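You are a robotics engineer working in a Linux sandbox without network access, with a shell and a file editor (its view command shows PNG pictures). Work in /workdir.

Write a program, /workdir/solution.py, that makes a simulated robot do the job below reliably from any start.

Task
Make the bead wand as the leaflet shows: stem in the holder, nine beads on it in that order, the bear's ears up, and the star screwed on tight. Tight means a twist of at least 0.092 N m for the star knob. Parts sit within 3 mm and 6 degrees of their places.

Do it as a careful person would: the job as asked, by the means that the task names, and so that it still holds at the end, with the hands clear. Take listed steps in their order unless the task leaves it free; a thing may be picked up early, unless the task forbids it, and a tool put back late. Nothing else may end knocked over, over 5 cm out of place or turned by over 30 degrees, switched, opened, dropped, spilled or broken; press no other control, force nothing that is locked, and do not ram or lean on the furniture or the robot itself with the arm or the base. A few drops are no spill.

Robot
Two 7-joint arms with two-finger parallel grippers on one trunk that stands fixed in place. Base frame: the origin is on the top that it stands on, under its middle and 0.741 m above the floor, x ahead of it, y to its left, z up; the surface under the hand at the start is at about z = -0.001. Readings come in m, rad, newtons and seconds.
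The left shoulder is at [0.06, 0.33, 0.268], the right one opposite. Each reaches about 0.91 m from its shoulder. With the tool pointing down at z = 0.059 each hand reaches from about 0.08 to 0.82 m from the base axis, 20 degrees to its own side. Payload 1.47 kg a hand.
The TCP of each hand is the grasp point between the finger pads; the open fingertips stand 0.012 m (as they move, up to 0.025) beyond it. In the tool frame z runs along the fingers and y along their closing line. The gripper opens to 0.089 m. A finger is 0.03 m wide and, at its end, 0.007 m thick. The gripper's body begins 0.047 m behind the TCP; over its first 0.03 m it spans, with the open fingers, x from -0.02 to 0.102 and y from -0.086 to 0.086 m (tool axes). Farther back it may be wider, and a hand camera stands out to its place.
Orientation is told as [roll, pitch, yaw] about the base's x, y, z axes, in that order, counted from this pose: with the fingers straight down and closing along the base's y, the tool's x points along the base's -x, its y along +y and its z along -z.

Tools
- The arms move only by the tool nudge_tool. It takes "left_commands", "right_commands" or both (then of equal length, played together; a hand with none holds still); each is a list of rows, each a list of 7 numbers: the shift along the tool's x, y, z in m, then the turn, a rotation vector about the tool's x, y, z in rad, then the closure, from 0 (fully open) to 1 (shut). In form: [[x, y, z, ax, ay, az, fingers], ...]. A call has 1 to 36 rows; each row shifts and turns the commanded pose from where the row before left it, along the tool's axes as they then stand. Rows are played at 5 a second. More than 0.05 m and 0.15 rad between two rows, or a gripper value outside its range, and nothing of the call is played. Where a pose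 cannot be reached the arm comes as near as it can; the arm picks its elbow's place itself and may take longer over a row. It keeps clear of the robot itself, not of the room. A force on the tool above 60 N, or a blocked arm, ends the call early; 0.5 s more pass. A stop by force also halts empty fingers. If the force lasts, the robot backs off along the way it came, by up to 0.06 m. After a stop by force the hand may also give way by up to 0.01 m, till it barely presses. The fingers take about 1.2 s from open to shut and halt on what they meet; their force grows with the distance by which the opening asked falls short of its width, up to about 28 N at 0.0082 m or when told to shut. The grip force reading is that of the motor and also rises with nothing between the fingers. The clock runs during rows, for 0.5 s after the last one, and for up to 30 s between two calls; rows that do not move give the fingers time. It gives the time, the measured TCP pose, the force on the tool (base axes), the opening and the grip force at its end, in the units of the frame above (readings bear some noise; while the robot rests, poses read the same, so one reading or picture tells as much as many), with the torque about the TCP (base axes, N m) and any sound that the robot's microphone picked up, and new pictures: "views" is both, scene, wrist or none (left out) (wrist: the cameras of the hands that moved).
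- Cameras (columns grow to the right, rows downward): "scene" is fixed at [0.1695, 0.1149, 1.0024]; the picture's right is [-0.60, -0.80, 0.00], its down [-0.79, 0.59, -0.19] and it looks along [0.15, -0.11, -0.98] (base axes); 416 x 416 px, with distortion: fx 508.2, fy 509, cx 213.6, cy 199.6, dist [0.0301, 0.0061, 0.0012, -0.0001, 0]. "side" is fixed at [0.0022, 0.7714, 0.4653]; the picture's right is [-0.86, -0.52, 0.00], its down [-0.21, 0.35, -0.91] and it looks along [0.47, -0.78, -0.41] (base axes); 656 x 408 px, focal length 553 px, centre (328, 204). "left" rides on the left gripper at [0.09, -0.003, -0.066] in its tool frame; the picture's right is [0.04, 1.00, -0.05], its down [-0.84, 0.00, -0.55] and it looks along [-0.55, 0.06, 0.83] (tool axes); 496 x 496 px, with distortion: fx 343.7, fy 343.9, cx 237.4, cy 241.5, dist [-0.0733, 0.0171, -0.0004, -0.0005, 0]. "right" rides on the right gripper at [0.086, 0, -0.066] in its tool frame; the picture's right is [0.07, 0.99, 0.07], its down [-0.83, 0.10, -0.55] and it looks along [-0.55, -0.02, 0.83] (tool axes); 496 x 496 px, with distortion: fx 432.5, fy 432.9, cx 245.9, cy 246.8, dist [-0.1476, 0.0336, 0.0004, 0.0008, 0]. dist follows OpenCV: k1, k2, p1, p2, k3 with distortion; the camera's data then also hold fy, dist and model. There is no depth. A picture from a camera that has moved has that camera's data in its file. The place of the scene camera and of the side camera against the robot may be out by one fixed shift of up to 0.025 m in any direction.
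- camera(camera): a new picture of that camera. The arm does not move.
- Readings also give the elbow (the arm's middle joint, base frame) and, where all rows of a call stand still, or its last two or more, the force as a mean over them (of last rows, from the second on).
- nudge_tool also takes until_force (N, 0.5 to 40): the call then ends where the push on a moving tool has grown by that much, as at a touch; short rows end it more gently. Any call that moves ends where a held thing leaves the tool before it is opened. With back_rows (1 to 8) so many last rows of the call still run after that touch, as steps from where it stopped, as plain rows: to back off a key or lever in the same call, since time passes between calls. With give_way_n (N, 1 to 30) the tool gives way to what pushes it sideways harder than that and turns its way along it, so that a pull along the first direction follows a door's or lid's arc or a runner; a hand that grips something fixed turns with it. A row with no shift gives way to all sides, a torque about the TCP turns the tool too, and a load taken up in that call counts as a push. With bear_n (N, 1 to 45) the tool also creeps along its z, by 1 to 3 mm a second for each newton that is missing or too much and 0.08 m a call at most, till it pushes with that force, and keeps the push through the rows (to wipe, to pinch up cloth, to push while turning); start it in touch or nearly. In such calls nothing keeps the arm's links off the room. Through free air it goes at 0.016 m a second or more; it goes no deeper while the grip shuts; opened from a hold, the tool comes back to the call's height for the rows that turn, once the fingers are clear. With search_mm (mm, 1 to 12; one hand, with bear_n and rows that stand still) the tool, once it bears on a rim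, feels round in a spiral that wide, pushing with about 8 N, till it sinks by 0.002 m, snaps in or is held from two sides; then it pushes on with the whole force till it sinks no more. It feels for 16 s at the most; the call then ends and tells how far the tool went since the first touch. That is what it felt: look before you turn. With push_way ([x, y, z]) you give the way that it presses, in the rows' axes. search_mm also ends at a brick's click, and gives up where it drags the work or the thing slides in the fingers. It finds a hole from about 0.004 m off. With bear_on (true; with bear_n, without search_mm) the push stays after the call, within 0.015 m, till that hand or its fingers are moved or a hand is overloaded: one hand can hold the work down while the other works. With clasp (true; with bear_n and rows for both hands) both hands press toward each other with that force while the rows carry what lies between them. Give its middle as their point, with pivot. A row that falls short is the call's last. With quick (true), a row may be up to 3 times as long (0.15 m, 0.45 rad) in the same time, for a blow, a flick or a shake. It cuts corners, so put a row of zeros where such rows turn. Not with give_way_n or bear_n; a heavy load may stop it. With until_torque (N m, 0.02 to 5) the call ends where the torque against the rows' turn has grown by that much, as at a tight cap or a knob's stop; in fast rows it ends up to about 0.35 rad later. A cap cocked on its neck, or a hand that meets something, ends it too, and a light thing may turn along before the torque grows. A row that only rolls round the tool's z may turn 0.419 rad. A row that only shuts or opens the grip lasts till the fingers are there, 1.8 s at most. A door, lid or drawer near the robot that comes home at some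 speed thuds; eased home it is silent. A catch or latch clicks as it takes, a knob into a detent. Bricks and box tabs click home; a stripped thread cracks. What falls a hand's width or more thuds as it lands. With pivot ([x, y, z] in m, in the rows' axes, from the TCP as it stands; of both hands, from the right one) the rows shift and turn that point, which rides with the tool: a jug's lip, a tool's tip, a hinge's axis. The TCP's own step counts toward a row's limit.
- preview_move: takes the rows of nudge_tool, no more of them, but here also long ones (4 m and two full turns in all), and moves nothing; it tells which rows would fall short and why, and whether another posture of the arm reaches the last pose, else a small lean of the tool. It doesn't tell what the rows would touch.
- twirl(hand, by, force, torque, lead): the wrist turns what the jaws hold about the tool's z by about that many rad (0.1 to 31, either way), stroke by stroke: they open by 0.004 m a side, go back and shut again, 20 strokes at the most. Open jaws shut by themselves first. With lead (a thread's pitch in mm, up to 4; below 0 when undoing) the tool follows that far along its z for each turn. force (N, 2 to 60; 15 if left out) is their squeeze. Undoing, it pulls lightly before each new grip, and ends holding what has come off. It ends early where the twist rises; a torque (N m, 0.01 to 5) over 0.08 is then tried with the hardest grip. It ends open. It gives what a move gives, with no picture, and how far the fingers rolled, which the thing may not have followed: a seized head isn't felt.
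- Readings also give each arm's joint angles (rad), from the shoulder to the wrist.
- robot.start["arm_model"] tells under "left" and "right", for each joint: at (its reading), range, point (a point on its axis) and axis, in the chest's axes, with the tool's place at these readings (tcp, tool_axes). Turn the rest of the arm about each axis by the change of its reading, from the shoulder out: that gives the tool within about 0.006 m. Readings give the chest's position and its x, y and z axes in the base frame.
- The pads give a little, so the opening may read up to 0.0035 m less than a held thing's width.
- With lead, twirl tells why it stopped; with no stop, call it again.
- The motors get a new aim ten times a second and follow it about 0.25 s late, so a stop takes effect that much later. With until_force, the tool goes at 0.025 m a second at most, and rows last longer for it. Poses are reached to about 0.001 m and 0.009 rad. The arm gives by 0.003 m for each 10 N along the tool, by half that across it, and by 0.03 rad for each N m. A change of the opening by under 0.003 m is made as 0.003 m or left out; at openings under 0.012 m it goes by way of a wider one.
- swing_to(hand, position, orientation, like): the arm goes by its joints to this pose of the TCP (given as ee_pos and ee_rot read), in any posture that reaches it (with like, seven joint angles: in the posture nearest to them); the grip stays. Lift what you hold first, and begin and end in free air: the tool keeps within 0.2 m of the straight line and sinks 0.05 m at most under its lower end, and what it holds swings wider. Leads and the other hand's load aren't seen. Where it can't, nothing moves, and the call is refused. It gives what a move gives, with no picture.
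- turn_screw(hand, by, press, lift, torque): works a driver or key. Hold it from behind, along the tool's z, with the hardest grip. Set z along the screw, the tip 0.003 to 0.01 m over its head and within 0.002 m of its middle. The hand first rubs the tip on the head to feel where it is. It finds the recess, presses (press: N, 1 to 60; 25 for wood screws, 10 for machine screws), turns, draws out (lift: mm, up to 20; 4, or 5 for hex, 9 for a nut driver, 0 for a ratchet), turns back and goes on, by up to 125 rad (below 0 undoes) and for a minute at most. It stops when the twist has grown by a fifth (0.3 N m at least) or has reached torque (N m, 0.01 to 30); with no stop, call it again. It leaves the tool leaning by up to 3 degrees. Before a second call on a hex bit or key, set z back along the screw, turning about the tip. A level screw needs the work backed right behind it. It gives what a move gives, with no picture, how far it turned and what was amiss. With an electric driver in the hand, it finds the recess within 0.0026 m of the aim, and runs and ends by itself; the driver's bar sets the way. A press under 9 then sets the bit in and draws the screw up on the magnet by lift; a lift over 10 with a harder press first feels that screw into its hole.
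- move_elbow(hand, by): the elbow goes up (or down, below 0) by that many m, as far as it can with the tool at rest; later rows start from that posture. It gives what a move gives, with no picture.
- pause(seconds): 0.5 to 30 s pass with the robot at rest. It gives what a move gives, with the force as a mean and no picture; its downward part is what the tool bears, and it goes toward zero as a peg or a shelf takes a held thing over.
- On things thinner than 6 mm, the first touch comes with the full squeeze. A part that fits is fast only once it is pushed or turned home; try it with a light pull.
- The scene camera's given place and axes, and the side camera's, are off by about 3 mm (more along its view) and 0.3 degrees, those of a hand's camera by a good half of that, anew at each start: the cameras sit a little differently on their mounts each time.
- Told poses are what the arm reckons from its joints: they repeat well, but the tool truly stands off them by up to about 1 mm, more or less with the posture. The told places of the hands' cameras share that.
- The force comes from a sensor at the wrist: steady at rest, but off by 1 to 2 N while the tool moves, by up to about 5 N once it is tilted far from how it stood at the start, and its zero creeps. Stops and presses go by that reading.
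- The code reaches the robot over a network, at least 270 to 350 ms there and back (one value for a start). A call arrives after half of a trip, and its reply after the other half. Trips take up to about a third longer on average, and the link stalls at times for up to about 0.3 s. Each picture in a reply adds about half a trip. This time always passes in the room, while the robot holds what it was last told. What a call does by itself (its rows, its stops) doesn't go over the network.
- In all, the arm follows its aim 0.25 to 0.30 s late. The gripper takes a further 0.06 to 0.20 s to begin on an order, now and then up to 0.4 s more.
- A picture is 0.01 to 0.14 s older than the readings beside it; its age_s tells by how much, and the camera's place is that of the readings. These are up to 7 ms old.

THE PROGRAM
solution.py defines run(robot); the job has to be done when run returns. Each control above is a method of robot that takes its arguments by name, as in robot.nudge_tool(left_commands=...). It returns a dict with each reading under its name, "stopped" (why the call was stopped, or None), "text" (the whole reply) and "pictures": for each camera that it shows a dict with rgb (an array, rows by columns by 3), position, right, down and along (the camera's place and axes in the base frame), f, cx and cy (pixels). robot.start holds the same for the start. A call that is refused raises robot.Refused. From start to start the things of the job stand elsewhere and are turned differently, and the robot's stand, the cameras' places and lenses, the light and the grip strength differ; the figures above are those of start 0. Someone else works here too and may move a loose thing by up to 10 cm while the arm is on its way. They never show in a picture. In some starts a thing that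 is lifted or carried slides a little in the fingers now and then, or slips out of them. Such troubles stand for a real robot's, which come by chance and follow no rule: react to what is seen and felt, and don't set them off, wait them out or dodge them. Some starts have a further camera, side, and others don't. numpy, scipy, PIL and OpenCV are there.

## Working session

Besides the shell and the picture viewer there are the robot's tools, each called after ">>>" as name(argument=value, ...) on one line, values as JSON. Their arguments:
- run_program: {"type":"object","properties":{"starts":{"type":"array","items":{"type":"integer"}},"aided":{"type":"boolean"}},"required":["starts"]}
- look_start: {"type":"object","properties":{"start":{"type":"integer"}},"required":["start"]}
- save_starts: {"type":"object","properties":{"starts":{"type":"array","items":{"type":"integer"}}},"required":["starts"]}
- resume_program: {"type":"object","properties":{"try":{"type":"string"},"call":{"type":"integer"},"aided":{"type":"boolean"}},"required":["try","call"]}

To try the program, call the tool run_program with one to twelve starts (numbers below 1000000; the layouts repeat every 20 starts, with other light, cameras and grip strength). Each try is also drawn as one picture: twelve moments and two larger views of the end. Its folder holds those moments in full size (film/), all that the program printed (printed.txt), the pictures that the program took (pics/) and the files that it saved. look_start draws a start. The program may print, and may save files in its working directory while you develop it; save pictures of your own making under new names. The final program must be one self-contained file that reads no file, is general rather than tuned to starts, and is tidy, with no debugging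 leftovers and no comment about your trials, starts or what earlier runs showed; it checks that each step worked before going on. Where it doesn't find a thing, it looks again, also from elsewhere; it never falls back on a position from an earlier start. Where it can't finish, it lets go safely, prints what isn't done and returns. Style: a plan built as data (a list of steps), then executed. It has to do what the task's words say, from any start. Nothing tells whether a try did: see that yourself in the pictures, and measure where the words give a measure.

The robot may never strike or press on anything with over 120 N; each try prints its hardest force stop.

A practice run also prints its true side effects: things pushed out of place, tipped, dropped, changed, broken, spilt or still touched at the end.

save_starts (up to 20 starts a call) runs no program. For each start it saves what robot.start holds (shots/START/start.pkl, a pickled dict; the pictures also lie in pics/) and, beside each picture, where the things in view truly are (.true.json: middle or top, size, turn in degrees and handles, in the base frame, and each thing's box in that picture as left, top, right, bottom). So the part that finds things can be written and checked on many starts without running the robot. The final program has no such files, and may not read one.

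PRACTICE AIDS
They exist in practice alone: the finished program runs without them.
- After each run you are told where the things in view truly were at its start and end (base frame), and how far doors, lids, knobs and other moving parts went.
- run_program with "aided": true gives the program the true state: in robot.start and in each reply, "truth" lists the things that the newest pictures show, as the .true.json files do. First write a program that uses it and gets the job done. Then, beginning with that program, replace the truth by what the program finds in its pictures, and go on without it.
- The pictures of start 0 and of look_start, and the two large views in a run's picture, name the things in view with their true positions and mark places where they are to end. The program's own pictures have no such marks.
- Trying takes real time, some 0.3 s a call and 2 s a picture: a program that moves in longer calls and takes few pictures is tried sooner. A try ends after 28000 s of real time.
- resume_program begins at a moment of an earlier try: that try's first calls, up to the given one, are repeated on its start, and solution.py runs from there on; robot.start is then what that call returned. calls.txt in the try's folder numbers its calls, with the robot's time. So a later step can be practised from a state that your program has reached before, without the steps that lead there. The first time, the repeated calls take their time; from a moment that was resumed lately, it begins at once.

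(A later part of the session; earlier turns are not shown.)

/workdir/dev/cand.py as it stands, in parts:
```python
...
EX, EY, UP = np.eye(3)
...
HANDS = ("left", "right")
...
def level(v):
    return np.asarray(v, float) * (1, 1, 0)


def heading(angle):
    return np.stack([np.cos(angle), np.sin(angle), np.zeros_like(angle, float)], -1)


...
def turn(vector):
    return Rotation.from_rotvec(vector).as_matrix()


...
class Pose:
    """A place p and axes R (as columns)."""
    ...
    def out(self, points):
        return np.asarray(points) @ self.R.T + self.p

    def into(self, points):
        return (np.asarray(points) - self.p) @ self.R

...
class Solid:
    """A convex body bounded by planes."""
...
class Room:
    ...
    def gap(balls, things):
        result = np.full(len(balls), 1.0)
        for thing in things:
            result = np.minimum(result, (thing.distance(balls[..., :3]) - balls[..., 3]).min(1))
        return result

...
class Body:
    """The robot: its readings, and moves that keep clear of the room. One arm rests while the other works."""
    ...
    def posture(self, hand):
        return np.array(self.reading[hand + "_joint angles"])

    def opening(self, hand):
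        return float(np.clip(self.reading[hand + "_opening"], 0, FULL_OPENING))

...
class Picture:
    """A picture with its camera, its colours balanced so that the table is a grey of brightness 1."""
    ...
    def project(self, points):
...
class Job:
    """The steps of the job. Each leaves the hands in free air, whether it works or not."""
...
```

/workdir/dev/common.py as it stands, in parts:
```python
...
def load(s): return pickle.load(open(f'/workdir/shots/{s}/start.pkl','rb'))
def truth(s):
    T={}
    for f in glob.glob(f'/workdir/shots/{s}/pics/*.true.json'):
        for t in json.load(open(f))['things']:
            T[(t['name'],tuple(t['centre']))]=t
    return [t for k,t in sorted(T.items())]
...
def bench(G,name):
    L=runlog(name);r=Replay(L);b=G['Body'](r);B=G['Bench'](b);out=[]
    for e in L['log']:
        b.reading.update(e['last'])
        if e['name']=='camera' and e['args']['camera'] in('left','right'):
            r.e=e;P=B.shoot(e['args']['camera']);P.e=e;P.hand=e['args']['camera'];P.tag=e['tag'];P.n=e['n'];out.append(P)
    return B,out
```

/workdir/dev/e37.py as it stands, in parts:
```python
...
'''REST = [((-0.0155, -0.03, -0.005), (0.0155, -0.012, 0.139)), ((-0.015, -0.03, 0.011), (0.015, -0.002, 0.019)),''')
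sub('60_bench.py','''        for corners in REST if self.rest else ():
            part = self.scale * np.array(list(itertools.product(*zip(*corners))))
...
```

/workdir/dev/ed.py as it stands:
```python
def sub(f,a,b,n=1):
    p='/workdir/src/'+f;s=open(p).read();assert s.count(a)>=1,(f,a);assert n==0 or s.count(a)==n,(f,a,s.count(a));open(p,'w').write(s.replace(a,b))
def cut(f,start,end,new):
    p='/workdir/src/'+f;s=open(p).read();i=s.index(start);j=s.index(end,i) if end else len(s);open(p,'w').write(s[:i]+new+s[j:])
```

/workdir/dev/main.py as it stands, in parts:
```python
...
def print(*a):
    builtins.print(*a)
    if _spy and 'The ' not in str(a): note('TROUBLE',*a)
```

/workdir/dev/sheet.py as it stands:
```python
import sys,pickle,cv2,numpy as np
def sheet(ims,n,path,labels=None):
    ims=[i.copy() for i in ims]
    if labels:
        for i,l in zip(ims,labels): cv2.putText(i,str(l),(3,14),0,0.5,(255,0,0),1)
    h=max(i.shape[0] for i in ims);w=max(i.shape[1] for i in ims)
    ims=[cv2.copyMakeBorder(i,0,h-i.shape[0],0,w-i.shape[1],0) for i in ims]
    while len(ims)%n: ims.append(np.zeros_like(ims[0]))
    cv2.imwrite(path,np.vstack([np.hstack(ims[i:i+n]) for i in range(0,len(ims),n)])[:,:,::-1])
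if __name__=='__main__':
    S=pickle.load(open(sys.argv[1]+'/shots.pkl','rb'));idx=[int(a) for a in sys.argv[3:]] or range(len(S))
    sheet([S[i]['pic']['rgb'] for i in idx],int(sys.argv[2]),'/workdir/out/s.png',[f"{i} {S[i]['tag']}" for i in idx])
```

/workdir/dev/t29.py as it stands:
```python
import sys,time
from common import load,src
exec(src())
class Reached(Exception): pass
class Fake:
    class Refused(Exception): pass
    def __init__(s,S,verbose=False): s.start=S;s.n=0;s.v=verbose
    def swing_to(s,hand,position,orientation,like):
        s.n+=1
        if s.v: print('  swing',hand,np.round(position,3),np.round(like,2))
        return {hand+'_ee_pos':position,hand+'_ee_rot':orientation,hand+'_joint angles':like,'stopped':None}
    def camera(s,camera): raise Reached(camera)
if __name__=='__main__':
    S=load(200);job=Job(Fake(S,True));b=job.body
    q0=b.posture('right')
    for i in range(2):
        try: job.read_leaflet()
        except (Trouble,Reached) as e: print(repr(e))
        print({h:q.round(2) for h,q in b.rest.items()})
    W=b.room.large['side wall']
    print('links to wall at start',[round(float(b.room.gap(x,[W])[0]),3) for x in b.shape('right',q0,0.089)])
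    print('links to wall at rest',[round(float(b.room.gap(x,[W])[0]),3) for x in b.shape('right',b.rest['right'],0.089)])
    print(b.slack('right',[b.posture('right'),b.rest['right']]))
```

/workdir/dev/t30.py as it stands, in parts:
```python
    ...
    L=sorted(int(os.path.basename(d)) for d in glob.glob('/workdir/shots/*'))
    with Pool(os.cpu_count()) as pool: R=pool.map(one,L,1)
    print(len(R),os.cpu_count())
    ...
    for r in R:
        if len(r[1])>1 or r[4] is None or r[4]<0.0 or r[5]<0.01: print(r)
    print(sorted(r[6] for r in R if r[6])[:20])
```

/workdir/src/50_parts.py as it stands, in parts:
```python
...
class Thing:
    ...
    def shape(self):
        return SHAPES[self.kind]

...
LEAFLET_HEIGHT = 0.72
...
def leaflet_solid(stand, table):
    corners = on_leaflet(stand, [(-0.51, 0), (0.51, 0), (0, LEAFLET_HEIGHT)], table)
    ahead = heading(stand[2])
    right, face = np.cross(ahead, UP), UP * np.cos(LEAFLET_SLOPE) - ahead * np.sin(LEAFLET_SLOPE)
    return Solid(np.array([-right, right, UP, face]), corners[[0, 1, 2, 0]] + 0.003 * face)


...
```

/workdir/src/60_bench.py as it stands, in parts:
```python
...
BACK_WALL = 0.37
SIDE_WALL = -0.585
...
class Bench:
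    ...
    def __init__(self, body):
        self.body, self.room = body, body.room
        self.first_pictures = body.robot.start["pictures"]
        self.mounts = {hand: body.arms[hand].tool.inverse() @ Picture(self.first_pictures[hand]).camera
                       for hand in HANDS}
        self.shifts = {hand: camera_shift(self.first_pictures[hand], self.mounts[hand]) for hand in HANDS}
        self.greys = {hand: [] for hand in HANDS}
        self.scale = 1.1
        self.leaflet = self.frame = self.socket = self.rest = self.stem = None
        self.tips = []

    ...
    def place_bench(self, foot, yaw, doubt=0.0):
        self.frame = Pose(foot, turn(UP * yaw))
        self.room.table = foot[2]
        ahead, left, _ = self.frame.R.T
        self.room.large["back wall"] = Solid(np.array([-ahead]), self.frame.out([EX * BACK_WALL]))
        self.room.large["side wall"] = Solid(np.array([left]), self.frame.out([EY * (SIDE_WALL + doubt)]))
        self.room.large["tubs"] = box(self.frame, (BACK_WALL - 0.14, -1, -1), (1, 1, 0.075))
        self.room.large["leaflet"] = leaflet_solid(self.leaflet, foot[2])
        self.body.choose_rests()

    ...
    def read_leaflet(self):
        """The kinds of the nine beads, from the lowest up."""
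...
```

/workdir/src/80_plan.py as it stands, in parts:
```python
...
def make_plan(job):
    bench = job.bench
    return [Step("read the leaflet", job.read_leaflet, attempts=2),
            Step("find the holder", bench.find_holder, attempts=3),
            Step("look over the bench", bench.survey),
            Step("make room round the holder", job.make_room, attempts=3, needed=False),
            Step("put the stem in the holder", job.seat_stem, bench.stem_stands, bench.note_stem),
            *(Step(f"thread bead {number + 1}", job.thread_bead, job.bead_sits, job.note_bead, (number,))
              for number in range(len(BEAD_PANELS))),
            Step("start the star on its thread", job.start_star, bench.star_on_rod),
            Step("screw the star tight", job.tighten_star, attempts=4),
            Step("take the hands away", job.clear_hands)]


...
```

```bash
cd /workdir/dev; cat > t31.py <<'E'
from t29 import *
from common import truth,draw,sheet
ims=[];N=[]
for s in (1017,1071,1091,3,16,200,1041,11,36,1001,1089,1016,1090,1011):
    S=load(s);b=Body(Fake(S))
    L=[x for x in truth(s) if 'leaflet' in x['name']]
    yaw=np.radians(L[0][[k for k in L[0] if 'turn' in k or 'yaw' in k][0]]+90);c=np.array(L[0]['centre'])
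    F=Pose(level(c)-heading(yaw)*0.255,turn(UP*yaw))
    B=np.hstack(b.shape('right',b.posture('right'),0.089))[0];P=F.into(B[:,:3]);i=np.argmin(P[:,1]-B[:,3])
    print(s,list(S['pictures']),'worst ball',i,P[i].round(3),B[i,3],'shoulder',F.into(b.arms['right'].shoulder).round(3),[(t['name'][:6],F.into(t['centre']).round(3)) for t in truth(s) if 'yellow lid' in t['name']])
    if 'side' in S['pictures'] and len(ims)<6:
        p=Picture(S['pictures']['side'])
        C=[p.project(F.out([(x,SIDE_WALL,z) for x in np.linspace(-0.4,0.37,80)])) for z in (0,0.3,0.6)]+[p.project(F.out([(x,SIDE_WALL,z) for z in np.linspace(0,0.6,60)])) for x in (0.37,0,-0.4)]
        im=p.rgb.astype(np.uint8).copy()
        for q in np.vstack(C): cv2.circle(im,(int(q[0]),int(q[1])),1,(0,255,255),-1)
        ims.append(cv2.resize(im,(656,int(im.shape[0]*656/im.shape[1]))));N.append(str(s))
H=max(i.shape[0] for i in ims);ims=[np.pad(i,((0,H-i.shape[0]),(0,0),(0,0))) for i in ims]
sheet(ims,2,'/workdir/out/s.png',N)
E
python t31.py
```

```text
1017 ['scene', 'right', 'left', 'side'] worst ball 13 [-0.114 -0.623  0.453] 0.048 shoulder [-0.14  -0.375  0.268] []
1071 ['scene', 'right', 'left', 'side'] worst ball 13 [-0.256 -0.601  0.541] 0.048 shoulder [-0.285 -0.454  0.268] []
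1091 ['scene', 'right', 'left', 'side'] worst ball 13 [-0.231 -0.584  0.545] 0.048 shoulder [-0.285 -0.454  0.268] [('yellow', array([ 0.31 , -0.504,  0.026]))]
3 ['scene', 'right', 'left', 'side'] worst ball 13 [-0.181 -0.571  0.469] 0.048 shoulder [-0.259 -0.347  0.268] [('yellow', array([ 0.321, -0.468,  0.022]))]
16 ['scene', 'right', 'left', 'side'] worst ball 13 [-0.151 -0.565  0.406] 0.048 shoulder [-0.218 -0.295  0.268] [('yellow', array([ 0.314, -0.483,  0.029]))]
200 ['scene', 'right', 'left', 'side'] worst ball 13 [-0.198 -0.559  0.542] 0.048 shoulder [-0.254 -0.422  0.268] []
1041 ['scene', 'right', 'left', 'side'] worst ball 45 [-0.156 -0.598  0.416] 0.015 shoulder [-0.265 -0.136  0.268] []
11 ['scene', 'right', 'left', 'side'] worst ball 13 [-0.242 -0.564  0.556] 0.048 shoulder [-0.285 -0.453  0.268] []
36 ['scene', 'right', 'left', 'side'] worst ball 13 [-0.141 -0.563  0.405] 0.048 shoulder [-0.218 -0.295  0.268] []
1001 ['scene', 'right', 'left', 'side'] worst ball 45 [-0.155 -0.597  0.334] 0.015 shoulder [-0.265 -0.136  0.268] []
1089 ['scene', 'right', 'left', 'side'] worst ball 13 [-0.188 -0.559  0.562] 0.048 shoulder [-0.231 -0.466  0.268] [('yellow', array([ 0.294, -0.514,  0.02 ]))]
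1016 ['scene', 'right', 'left', 'side'] worst ball 13 [-0.17  -0.557  0.427] 0.048 shoulder [-0.218 -0.295  0.268] [('yellow', array([ 0.314, -0.483,  0.029]))]
1090 ['scene', 'right', 'left', 'side'] worst ball 13 [-0.22  -0.556  0.521] 0.048 shoulder [-0.263 -0.38   0.268] [('yellow', array([ 0.302, -0.466,  0.03 ]))]
1011 ['scene', 'right', 'left', 'side'] worst ball 13 [-0.244 -0.554  0.56 ] 0.048 shoulder [-0.285 -0.454  0.268] []
```

View /workdir/out/s.png

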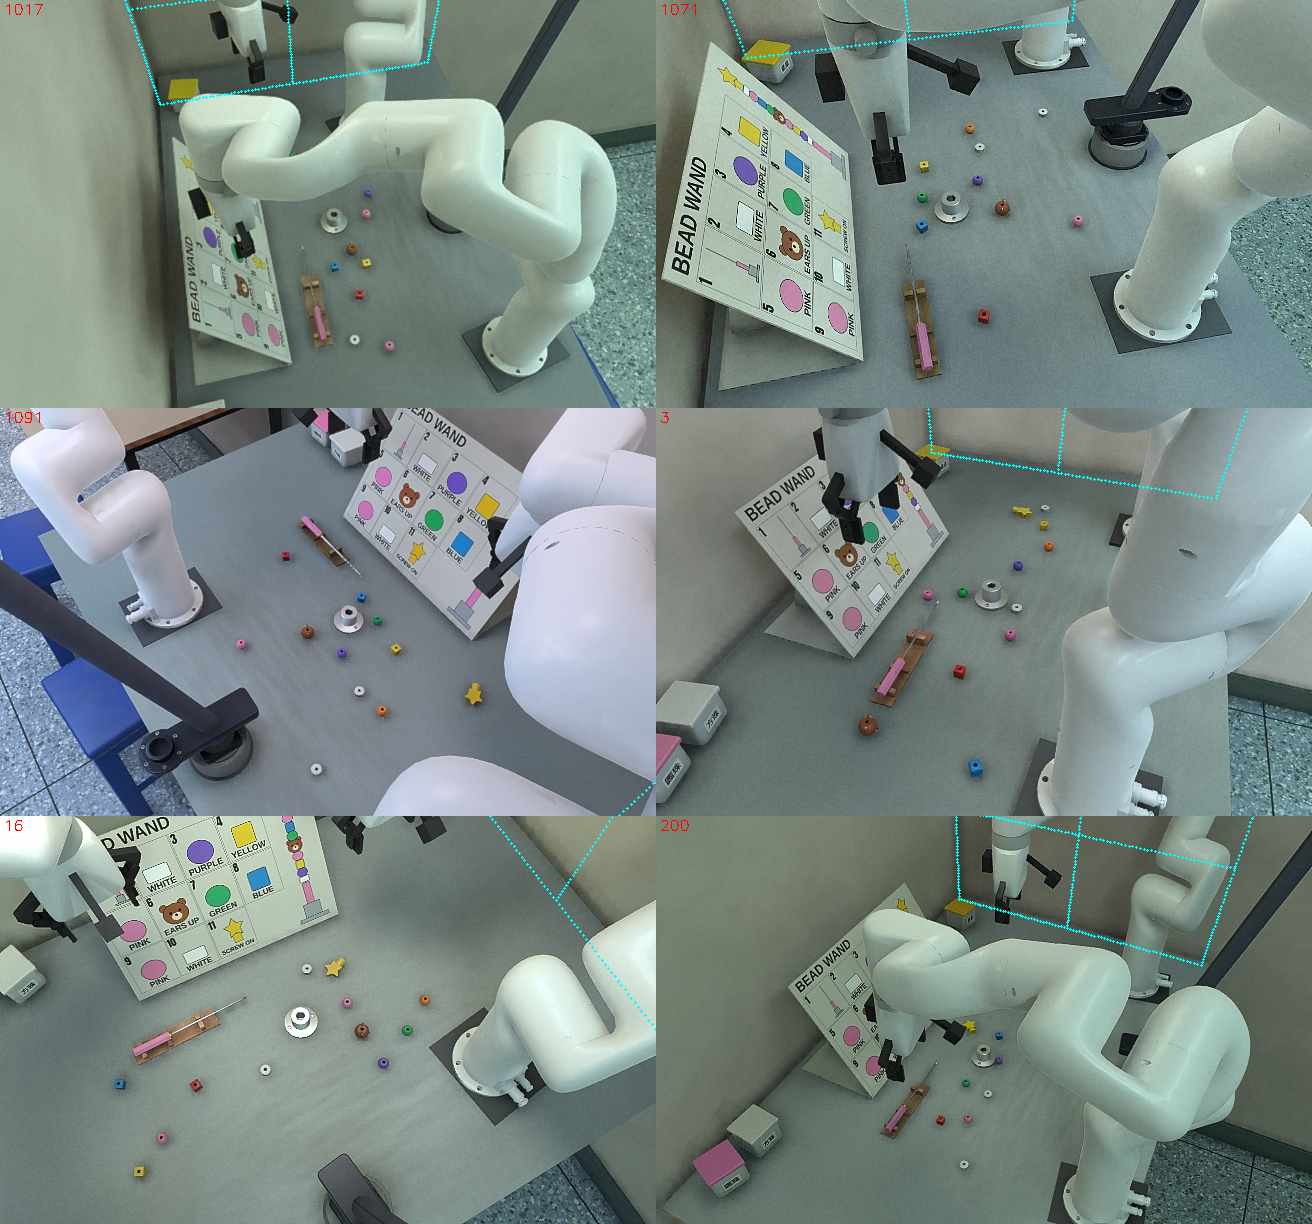

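```bash
cd /workdir/dev; cat > e38.py <<'E'
from ed import *
sub('60_bench.py','''        self.mounts = {hand: body.arms''','''        self.first_arms = np.hstack([balls for hand in HANDS
                                     for balls in body.shape(hand, body.posture(hand), body.opening(hand))])[0]
        self.mounts = {hand: body.arms''')
sub('60_bench.py','''        self.room.large["back wall"] = Solid(np.array([-ahead]), self.frame.out([EX * BACK_WALL]))
        self.room.large["side wall"] = Solid(np.array([left]), self.frame.out([EY * (SIDE_WALL + doubt)]))
''','''        # Where the arms first stood, there is no wall.
        side_wall = min(SIDE_WALL + doubt, *(self.frame.into(self.first_arms[:, :3])[:, 1] - self.first_arms[:, 3]))
        self.room.large["side wall"] = Solid(np.array([left]), self.frame.out([EY * side_wall]))
        self.room.large["back wall"] = Solid(np.array([-ahead]), self.frame.out([EX * BACK_WALL]))
''')
sub('80_plan.py','job.read_leaflet, attempts=2)','job.read_leaflet, attempts=4)')
E
python e38.py
python - <<'E'
s=open('t30.py').read()
s=s.replace("if len(r[1])>1 or r[4] is None or r[4]<0.0 or r[5]<0.01: print(r)","if len(r[1])>1 or r[4] is None or r[4]<-0.001 or r[5]<0.01 or r[3]>7: print(r)")
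s=s.replace("    with Pool","    L=[x for x in L if int(sys.argv[1])<=x<=int(sys.argv[2])]\n    with Pool")
open('t30.py','w').write(s)
E
OMP_NUM_THREADS=1 timeout 570 python t30.py 0 1099
```

```text
141 2
(1076, ['left'], 1, 1, None, None, -0.385)
[-0.671, -0.649, -0.632, -0.628, -0.619, -0.613, -0.613, -0.612, -0.612, -0.611, -0.607, -0.607, -0.605, -0.604, -0.602, -0.6, -0.598, -0.598, -0.598, -0.598]
```

>>> save_starts(starts=[1100,1101,1102,1103,1104,1105,1106,1107,1108,1109,1110,1111,1112,1113,1114,1115,1116,1117,1118,1119])

```text
shots/1100: start.pkl, pics/000_scene.true.json, pics/000_right.true.json, pics/000_left.true.json, pics/000_side.true.json
shots/1101: start.pkl, pics/000_scene.true.json, pics/000_right.true.json, pics/000_left.true.json, pics/000_side.true.json
shots/1102: start.pkl, pics/000_scene.true.json, pics/000_right.true.json, pics/000_left.true.json, pics/000_side.true.json
shots/1103: start.pkl, pics/000_scene.true.json, pics/000_right.true.json, pics/000_left.true.json, pics/000_side.true.json
shots/1104: start.pkl, pics/000_scene.true.json, pics/000_right.true.json, pics/000_left.true.json, pics/000_side.true.json
shots/1105: start.pkl, pics/000_scene.true.json, pics/000_right.true.json, pics/000_left.true.json, pics/000_side.true.json
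shots/1106: start.pkl, pics/000_scene.true.json, pics/000_right.true.json, pics/000_left.true.json, pics/000_side.true.json
shots/1107: start.pkl, pics/000_scene.true.json, pics/000_right.true.json, pics/000_left.true.json, pics/000_side.true.json
shots/1108: start.pkl, pics/000_scene.true.json, pics/000_right.true.json, pics/000_left.true.json, pics/000_side.true.json
shots/1109: start.pkl, pics/000_scene.true.json, pics/000_right.true.json, pics/000_left.true.json, pics/000_side.true.json
shots/1110: start.pkl, pics/000_scene.true.json, pics/000_right.true.json, pics/000_left.true.json, pics/000_side.true.json
shots/1111: start.pkl, pics/000_scene.true.json, pics/000_right.true.json, pics/000_left.true.json, pics/000_side.true.json
shots/1112: start.pkl, pics/000_scene.true.json, pics/000_right.true.json, pics/000_left.true.json, pics/000_side.true.json
shots/1113: start.pkl, pics/000_scene.true.json, pics/000_right.true.json, pics/000_left.true.json, pics/000_side.true.json
shots/1114: start.pkl, pics/000_scene.true.json, pics/000_right.true.json, pics/000_left.true.json, pics/000_side.true.json
shots/1115: start.pkl, pics/000_scene.true.json, pics/000_right.true.json, pics/000_left.true.json, pics/000_side.true.json
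shots/1116: start.pkl, pics/000_scene.true.json, pics/000_right.true.json, pics/000_left.true.json, pics/000_side.true.json
shots/1117: start.pkl, pics/000_scene.true.json, pics/000_right.true.json, pics/000_left.true.json, pics/000_side.true.json
shots/1118: start.pkl, pics/000_scene.true.json, pics/000_right.true.json, pics/000_left.true.json, pics/000_side.true.json
shots/1119: start.pkl, pics/000_scene.true.json, pics/000_right.true.json, pics/000_left.true.json, pics/000_side.true.json
```

>>> save_starts(starts=[1120,1121,1122,1123,1124,1125,1126,1127,1128,1129,1130,1131,1132,1133,1134,1135,1136,1137,1138,1139])

```text
shots/1120: start.pkl, pics/000_scene.true.json, pics/000_right.true.json, pics/000_left.true.json, pics/000_side.true.json
shots/1121: start.pkl, pics/000_scene.true.json, pics/000_right.true.json, pics/000_left.true.json, pics/000_side.true.json
shots/1122: start.pkl, pics/000_scene.true.json, pics/000_right.true.json, pics/000_left.true.json, pics/000_side.true.json
shots/1123: start.pkl, pics/000_scene.true.json, pics/000_right.true.json, pics/000_left.true.json, pics/000_side.true.json
shots/1124: start.pkl, pics/000_scene.true.json, pics/000_right.true.json, pics/000_left.true.json, pics/000_side.true.json
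shots/1125: start.pkl, pics/000_scene.true.json, pics/000_right.true.json, pics/000_left.true.json, pics/000_side.true.json
shots/1126: start.pkl, pics/000_scene.true.json, pics/000_right.true.json, pics/000_left.true.json, pics/000_side.true.json
shots/1127: start.pkl, pics/000_scene.true.json, pics/000_right.true.json, pics/000_left.true.json, pics/000_side.true.json
shots/1128: start.pkl, pics/000_scene.true.json, pics/000_right.true.json, pics/000_left.true.json, pics/000_side.true.json
shots/1129: start.pkl, pics/000_scene.true.json, pics/000_right.true.json, pics/000_left.true.json, pics/000_side.true.json
shots/1130: start.pkl, pics/000_scene.true.json, pics/000_right.true.json, pics/000_left.true.json, pics/000_side.true.json
shots/1131: start.pkl, pics/000_scene.true.json, pics/000_right.true.json, pics/000_left.true.json, pics/000_side.true.json
shots/1132: start.pkl, pics/000_scene.true.json, pics/000_right.true.json, pics/000_left.true.json, pics/000_side.true.json
shots/1133: start.pkl, pics/000_scene.true.json, pics/000_right.true.json, pics/000_left.true.json, pics/000_side.true.json
shots/1134: start.pkl, pics/000_scene.true.json, pics/000_right.true.json, pics/000_left.true.json, pics/000_side.true.json
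shots/1135: start.pkl, pics/000_scene.true.json, pics/000_right.true.json, pics/000_left.true.json, pics/000_side.true.json
shots/1136: start.pkl, pics/000_scene.true.json, pics/000_right.true.json, pics/000_left.true.json, pics/000_side.true.json
shots/1137: start.pkl, pics/000_scene.true.json, pics/000_right.true.json, pics/000_left.true.json, pics/000_side.true.json
shots/1138: start.pkl, pics/000_scene.true.json, pics/000_right.true.json, pics/000_left.true.json, pics/000_side.true.json
shots/1139: start.pkl, pics/000_scene.true.json, pics/000_right.true.json, pics/000_left.true.json, pics/000_side.true.json
```

>>> save_starts(starts=[1140,1141,1142,1143,1144,1145,1146,1147,1148,1149,1150,1151,1152,1153,1154,1155,1156,1157,1158,1159])

```text
shots/1140: start.pkl, pics/000_scene.true.json, pics/000_right.true.json, pics/000_left.true.json, pics/000_side.true.json
shots/1141: start.pkl, pics/000_scene.true.json, pics/000_right.true.json, pics/000_left.true.json, pics/000_side.true.json
shots/1142: start.pkl, pics/000_scene.true.json, pics/000_right.true.json, pics/000_left.true.json, pics/000_side.true.json
shots/1143: start.pkl, pics/000_scene.true.json, pics/000_right.true.json, pics/000_left.true.json, pics/000_side.true.json
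shots/1144: start.pkl, pics/000_scene.true.json, pics/000_right.true.json, pics/000_left.true.json, pics/000_side.true.json
shots/1145: start.pkl, pics/000_scene.true.json, pics/000_right.true.json, pics/000_left.true.json, pics/000_side.true.json
shots/1146: start.pkl, pics/000_scene.true.json, pics/000_right.true.json, pics/000_left.true.json, pics/000_side.true.json
shots/1147: start.pkl, pics/000_scene.true.json, pics/000_right.true.json, pics/000_left.true.json, pics/000_side.true.json
shots/1148: start.pkl, pics/000_scene.true.json, pics/000_right.true.json, pics/000_left.true.json, pics/000_side.true.json
shots/1149: start.pkl, pics/000_scene.true.json, pics/000_right.true.json, pics/000_left.true.json, pics/000_side.true.json
shots/1150: start.pkl, pics/000_scene.true.json, pics/000_right.true.json, pics/000_left.true.json, pics/000_side.true.json
shots/1151: start.pkl, pics/000_scene.true.json, pics/000_right.true.json, pics/000_left.true.json, pics/000_side.true.json
shots/1152: start.pkl, pics/000_scene.true.json, pics/000_right.true.json, pics/000_left.true.json, pics/000_side.true.json
shots/1153: start.pkl, pics/000_scene.true.json, pics/000_right.true.json, pics/000_left.true.json, pics/000_side.true.json
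shots/1154: start.pkl, pics/000_scene.true.json, pics/000_right.true.json, pics/000_left.true.json, pics/000_side.true.json
shots/1155: start.pkl, pics/000_scene.true.json, pics/000_right.true.json, pics/000_left.true.json, pics/000_side.true.json
shots/1156: start.pkl, pics/000_scene.true.json, pics/000_right.true.json, pics/000_left.true.json, pics/000_side.true.json
shots/1157: start.pkl, pics/000_scene.true.json, pics/000_right.true.json, pics/000_left.true.json, pics/000_side.true.json
shots/1158: start.pkl, pics/000_scene.true.json, pics/000_right.true.json, pics/000_left.true.json, pics/000_side.true.json
shots/1159: start.pkl, pics/000_scene.true.json, pics/000_right.true.json, pics/000_left.true.json, pics/000_side.true.json
```

>>> save_starts(starts=[1160,1161,1162,1163,1164,1165,1166,1167,1168,1169,1170,1171,1172,1173,1174,1175,1176,1177,1178,1179])

```text
shots/1160: start.pkl, pics/000_scene.true.json, pics/000_right.true.json, pics/000_left.true.json, pics/000_side.true.json
shots/1161: start.pkl, pics/000_scene.true.json, pics/000_right.true.json, pics/000_left.true.json, pics/000_side.true.json
shots/1162: start.pkl, pics/000_scene.true.json, pics/000_right.true.json, pics/000_left.true.json, pics/000_side.true.json
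shots/1163: start.pkl, pics/000_scene.true.json, pics/000_right.true.json, pics/000_left.true.json, pics/000_side.true.json
shots/1164: start.pkl, pics/000_scene.true.json, pics/000_right.true.json, pics/000_left.true.json, pics/000_side.true.json
shots/1165: start.pkl, pics/000_scene.true.json, pics/000_right.true.json, pics/000_left.true.json, pics/000_side.true.json
shots/1166: start.pkl, pics/000_scene.true.json, pics/000_right.true.json, pics/000_left.true.json, pics/000_side.true.json
shots/1167: start.pkl, pics/000_scene.true.json, pics/000_right.true.json, pics/000_left.true.json, pics/000_side.true.json
shots/1168: start.pkl, pics/000_scene.true.json, pics/000_right.true.json, pics/000_left.true.json, pics/000_side.true.json
shots/1169: start.pkl, pics/000_scene.true.json, pics/000_right.true.json, pics/000_left.true.json, pics/000_side.true.json
shots/1170: start.pkl, pics/000_scene.true.json, pics/000_right.true.json, pics/000_left.true.json, pics/000_side.true.json
shots/1171: start.pkl, pics/000_scene.true.json, pics/000_right.true.json, pics/000_left.true.json, pics/000_side.true.json
shots/1172: start.pkl, pics/000_scene.true.json, pics/000_right.true.json, pics/000_left.true.json, pics/000_side.true.json
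shots/1173: start.pkl, pics/000_scene.true.json, pics/000_right.true.json, pics/000_left.true.json, pics/000_side.true.json
shots/1174: start.pkl, pics/000_scene.true.json, pics/000_right.true.json, pics/000_left.true.json, pics/000_side.true.json
shots/1175: start.pkl, pics/000_scene.true.json, pics/000_right.true.json, pics/000_left.true.json, pics/000_side.true.json
shots/1176: start.pkl, pics/000_scene.true.json, pics/000_right.true.json, pics/000_left.true.json, pics/000_side.true.json
shots/1177: start.pkl, pics/000_scene.true.json, pics/000_right.true.json, pics/000_left.true.json, pics/000_side.true.json
shots/1178: start.pkl, pics/000_scene.true.json, pics/000_right.true.json, pics/000_left.true.json, pics/000_side.true.json
shots/1179: start.pkl, pics/000_scene.true.json, pics/000_right.true.json, pics/000_left.true.json, pics/000_side.true.json
```

>>> save_starts(starts=[1180,1181,1182,1183,1184,1185,1186,1187,1188,1189,1190,1191,1192,1193,1194,1195,1196,1197,1198,1199])

```text
shots/1180: start.pkl, pics/000_scene.true.json, pics/000_right.true.json, pics/000_left.true.json, pics/000_side.true.json
shots/1181: start.pkl, pics/000_scene.true.json, pics/000_right.true.json, pics/000_left.true.json, pics/000_side.true.json
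shots/1182: start.pkl, pics/000_scene.true.json, pics/000_right.true.json, pics/000_left.true.json, pics/000_side.true.json
shots/1183: start.pkl, pics/000_scene.true.json, pics/000_right.true.json, pics/000_left.true.json, pics/000_side.true.json
shots/1184: start.pkl, pics/000_scene.true.json, pics/000_right.true.json, pics/000_left.true.json, pics/000_side.true.json
shots/1185: start.pkl, pics/000_scene.true.json, pics/000_right.true.json, pics/000_left.true.json, pics/000_side.true.json
shots/1186: start.pkl, pics/000_scene.true.json, pics/000_right.true.json, pics/000_left.true.json, pics/000_side.true.json
shots/1187: start.pkl, pics/000_scene.true.json, pics/000_right.true.json, pics/000_left.true.json, pics/000_side.true.json
shots/1188: start.pkl, pics/000_scene.true.json, pics/000_right.true.json, pics/000_left.true.json, pics/000_side.true.json
shots/1189: start.pkl, pics/000_scene.true.json, pics/000_right.true.json, pics/000_left.true.json, pics/000_side.true.json
shots/1190: start.pkl, pics/000_scene.true.json, pics/000_right.true.json, pics/000_left.true.json, pics/000_side.true.json
shots/1191: start.pkl, pics/000_scene.true.json, pics/000_right.true.json, pics/000_left.true.json, pics/000_side.true.json
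shots/1192: start.pkl, pics/000_scene.true.json, pics/000_right.true.json, pics/000_left.true.json, pics/000_side.true.json
shots/1193: start.pkl, pics/000_scene.true.json, pics/000_right.true.json, pics/000_left.true.json, pics/000_side.true.json
shots/1194: start.pkl, pics/000_scene.true.json, pics/000_right.true.json, pics/000_left.true.json, pics/000_side.true.json
shots/1195: start.pkl, pics/000_scene.true.json, pics/000_right.true.json, pics/000_left.true.json, pics/000_side.true.json
shots/1196: start.pkl, pics/000_scene.true.json, pics/000_right.true.json, pics/000_left.true.json, pics/000_side.true.json
shots/1197: start.pkl, pics/000_scene.true.json, pics/000_right.true.json, pics/000_left.true.json, pics/000_side.true.json
shots/1198: start.pkl, pics/000_scene.true.json, pics/000_right.true.json, pics/000_left.true.json, pics/000_side.true.json
shots/1199: start.pkl, pics/000_scene.true.json, pics/000_right.true.json, pics/000_left.true.json, pics/000_side.true.json
```

```bash
cd /workdir/dev; cat > t32.py <<'E'
from t29 import *
import glob,os
from common import truth
from multiprocessing import Pool
class Rec(Fake):
    def swing_to(s,hand,position,orientation,like):
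        s.path.append((hand,np.array(like)));return super().swing_to(hand,position,orientation,like)
def one(s):
    S=load(s);f=Rec(S);f.path=[];job=Job(f);b=job.body;q={h:b.posture(h) for h in HANDS};res=[];t=time.process_time()
    for i in range(2):
        try: job.read_leaflet()
        except Trouble as e: res.append(str(e)[:30])
        except Reached as e: res.append(str(e));break
    t=time.process_time()-t
    L=[x for x in truth(s) if 'leaflet' in x['name']]
    if not L: return s,res,f.n,t,None,None,None
    L=L[0];yaw=np.radians(L[[k for k in L if 'turn' in k or 'yaw' in k][0]]+90);c=np.array(L['centre']);w=max(L['size'])
    stand=np.r_[(c-heading(yaw)*w*LEAFLET_HEIGHT*0.25)[:2],yaw,w];T=leaflet_solid(stand,-0.005)
    g0=min(b.room.gap(np.hstack(b.shape(h,q[h],0.089)),[T])[0] for h in HANDS);g=g0
    for h,goal in f.path:
        g=min(g,b.room.gap(np.hstack(b.shape(h,np.linspace(q[h],goal,40),0.089)),[T]).min());q[h]=goal
    return s,res,f.n,round(t),None if job.bench.leaflet is None else (job.bench.leaflet-stand).round(3),round(float(g0),3),round(float(g),3)
if __name__=='__main__':
    L=sorted(int(os.path.basename(d)) for d in glob.glob('/workdir/shots/*'))
    L=[x for x in L if int(sys.argv[1])<=x<=int(sys.argv[2])]
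    with Pool(os.cpu_count()) as pool: R=pool.map(one,L,1)
    print(len(R))
    for r in R:
        if len(r[1])>1 or r[4] is None or r[3]>7 or np.abs(r[4][:2]).max()>0.03 or abs(r[4][2])>0.05 or r[6]<0.02: print(r)
    E=np.array([r[4] for r in R if r[4] is not None]);print(E.mean(0),E.std(0))
E
OMP_NUM_THREADS=1 timeout 570 python t32.py 0 1199
```

```text
241
(0, ['left'], 3, 2, array([-0.004, -0.035, -0.01 ,  0.016]), 0.185, 0.185)
(18, ['left'], 4, 3, array([-0.031,  0.004, -0.007,  0.001]), 0.039, 0.039)
(1038, ['left'], 4, 3, array([-0.033,  0.003, -0.014,  0.002]), 0.103, 0.103)
(1076, ['left'], 1, 1, None, 0.139, 0.139)
(1080, ['right'], 2, 1, array([ 0.01 , -0.049, -0.01 ,  0.023]), 0.281, 0.263)
(1138, ['left'], 3, 2, array([-0.032, -0.   , -0.014,  0.006]), 0.208, 0.181)
(1198, ['left'], 3, 3, array([-0.032,  0.005, -0.011,  0.004]), 0.065, 0.065)
[-0.0154 -0.0039 -0.0046  0.0053] [0.0086 0.0106 0.0076 0.0039]
```

```bash
cd /workdir; cat src/*.py > solution.py; cp solution.py dev/final_v7.py; python -c "import solution"; awk 'length>120' solution.py | wc -l; diff dev/final_v6.py solution.py
```

```text
0
1374a1375,1376
>         self.first_arms = np.hstack([balls for hand in HANDS
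>                                      for balls in body.shape(hand, body.posture(hand), body.opening(hand))])[0]
1435a1438,1440
>         # Where the arms first stood, there is no wall.
>         side_wall = min(SIDE_WALL + doubt, *(self.frame.into(self.first_arms[:, :3])[:, 1] - self.first_arms[:, 3]))
>         self.room.large["side wall"] = Solid(np.array([left]), self.frame.out([EY * side_wall]))
1437d1441
<         self.room.large["side wall"] = Solid(np.array([left]), self.frame.out([EY * (SIDE_WALL + doubt)]))
2229c2233
<     return [Step("read the leaflet", job.read_leaflet, attempts=2),
---
>     return [Step("read the leaflet", job.read_leaflet, attempts=4),
```

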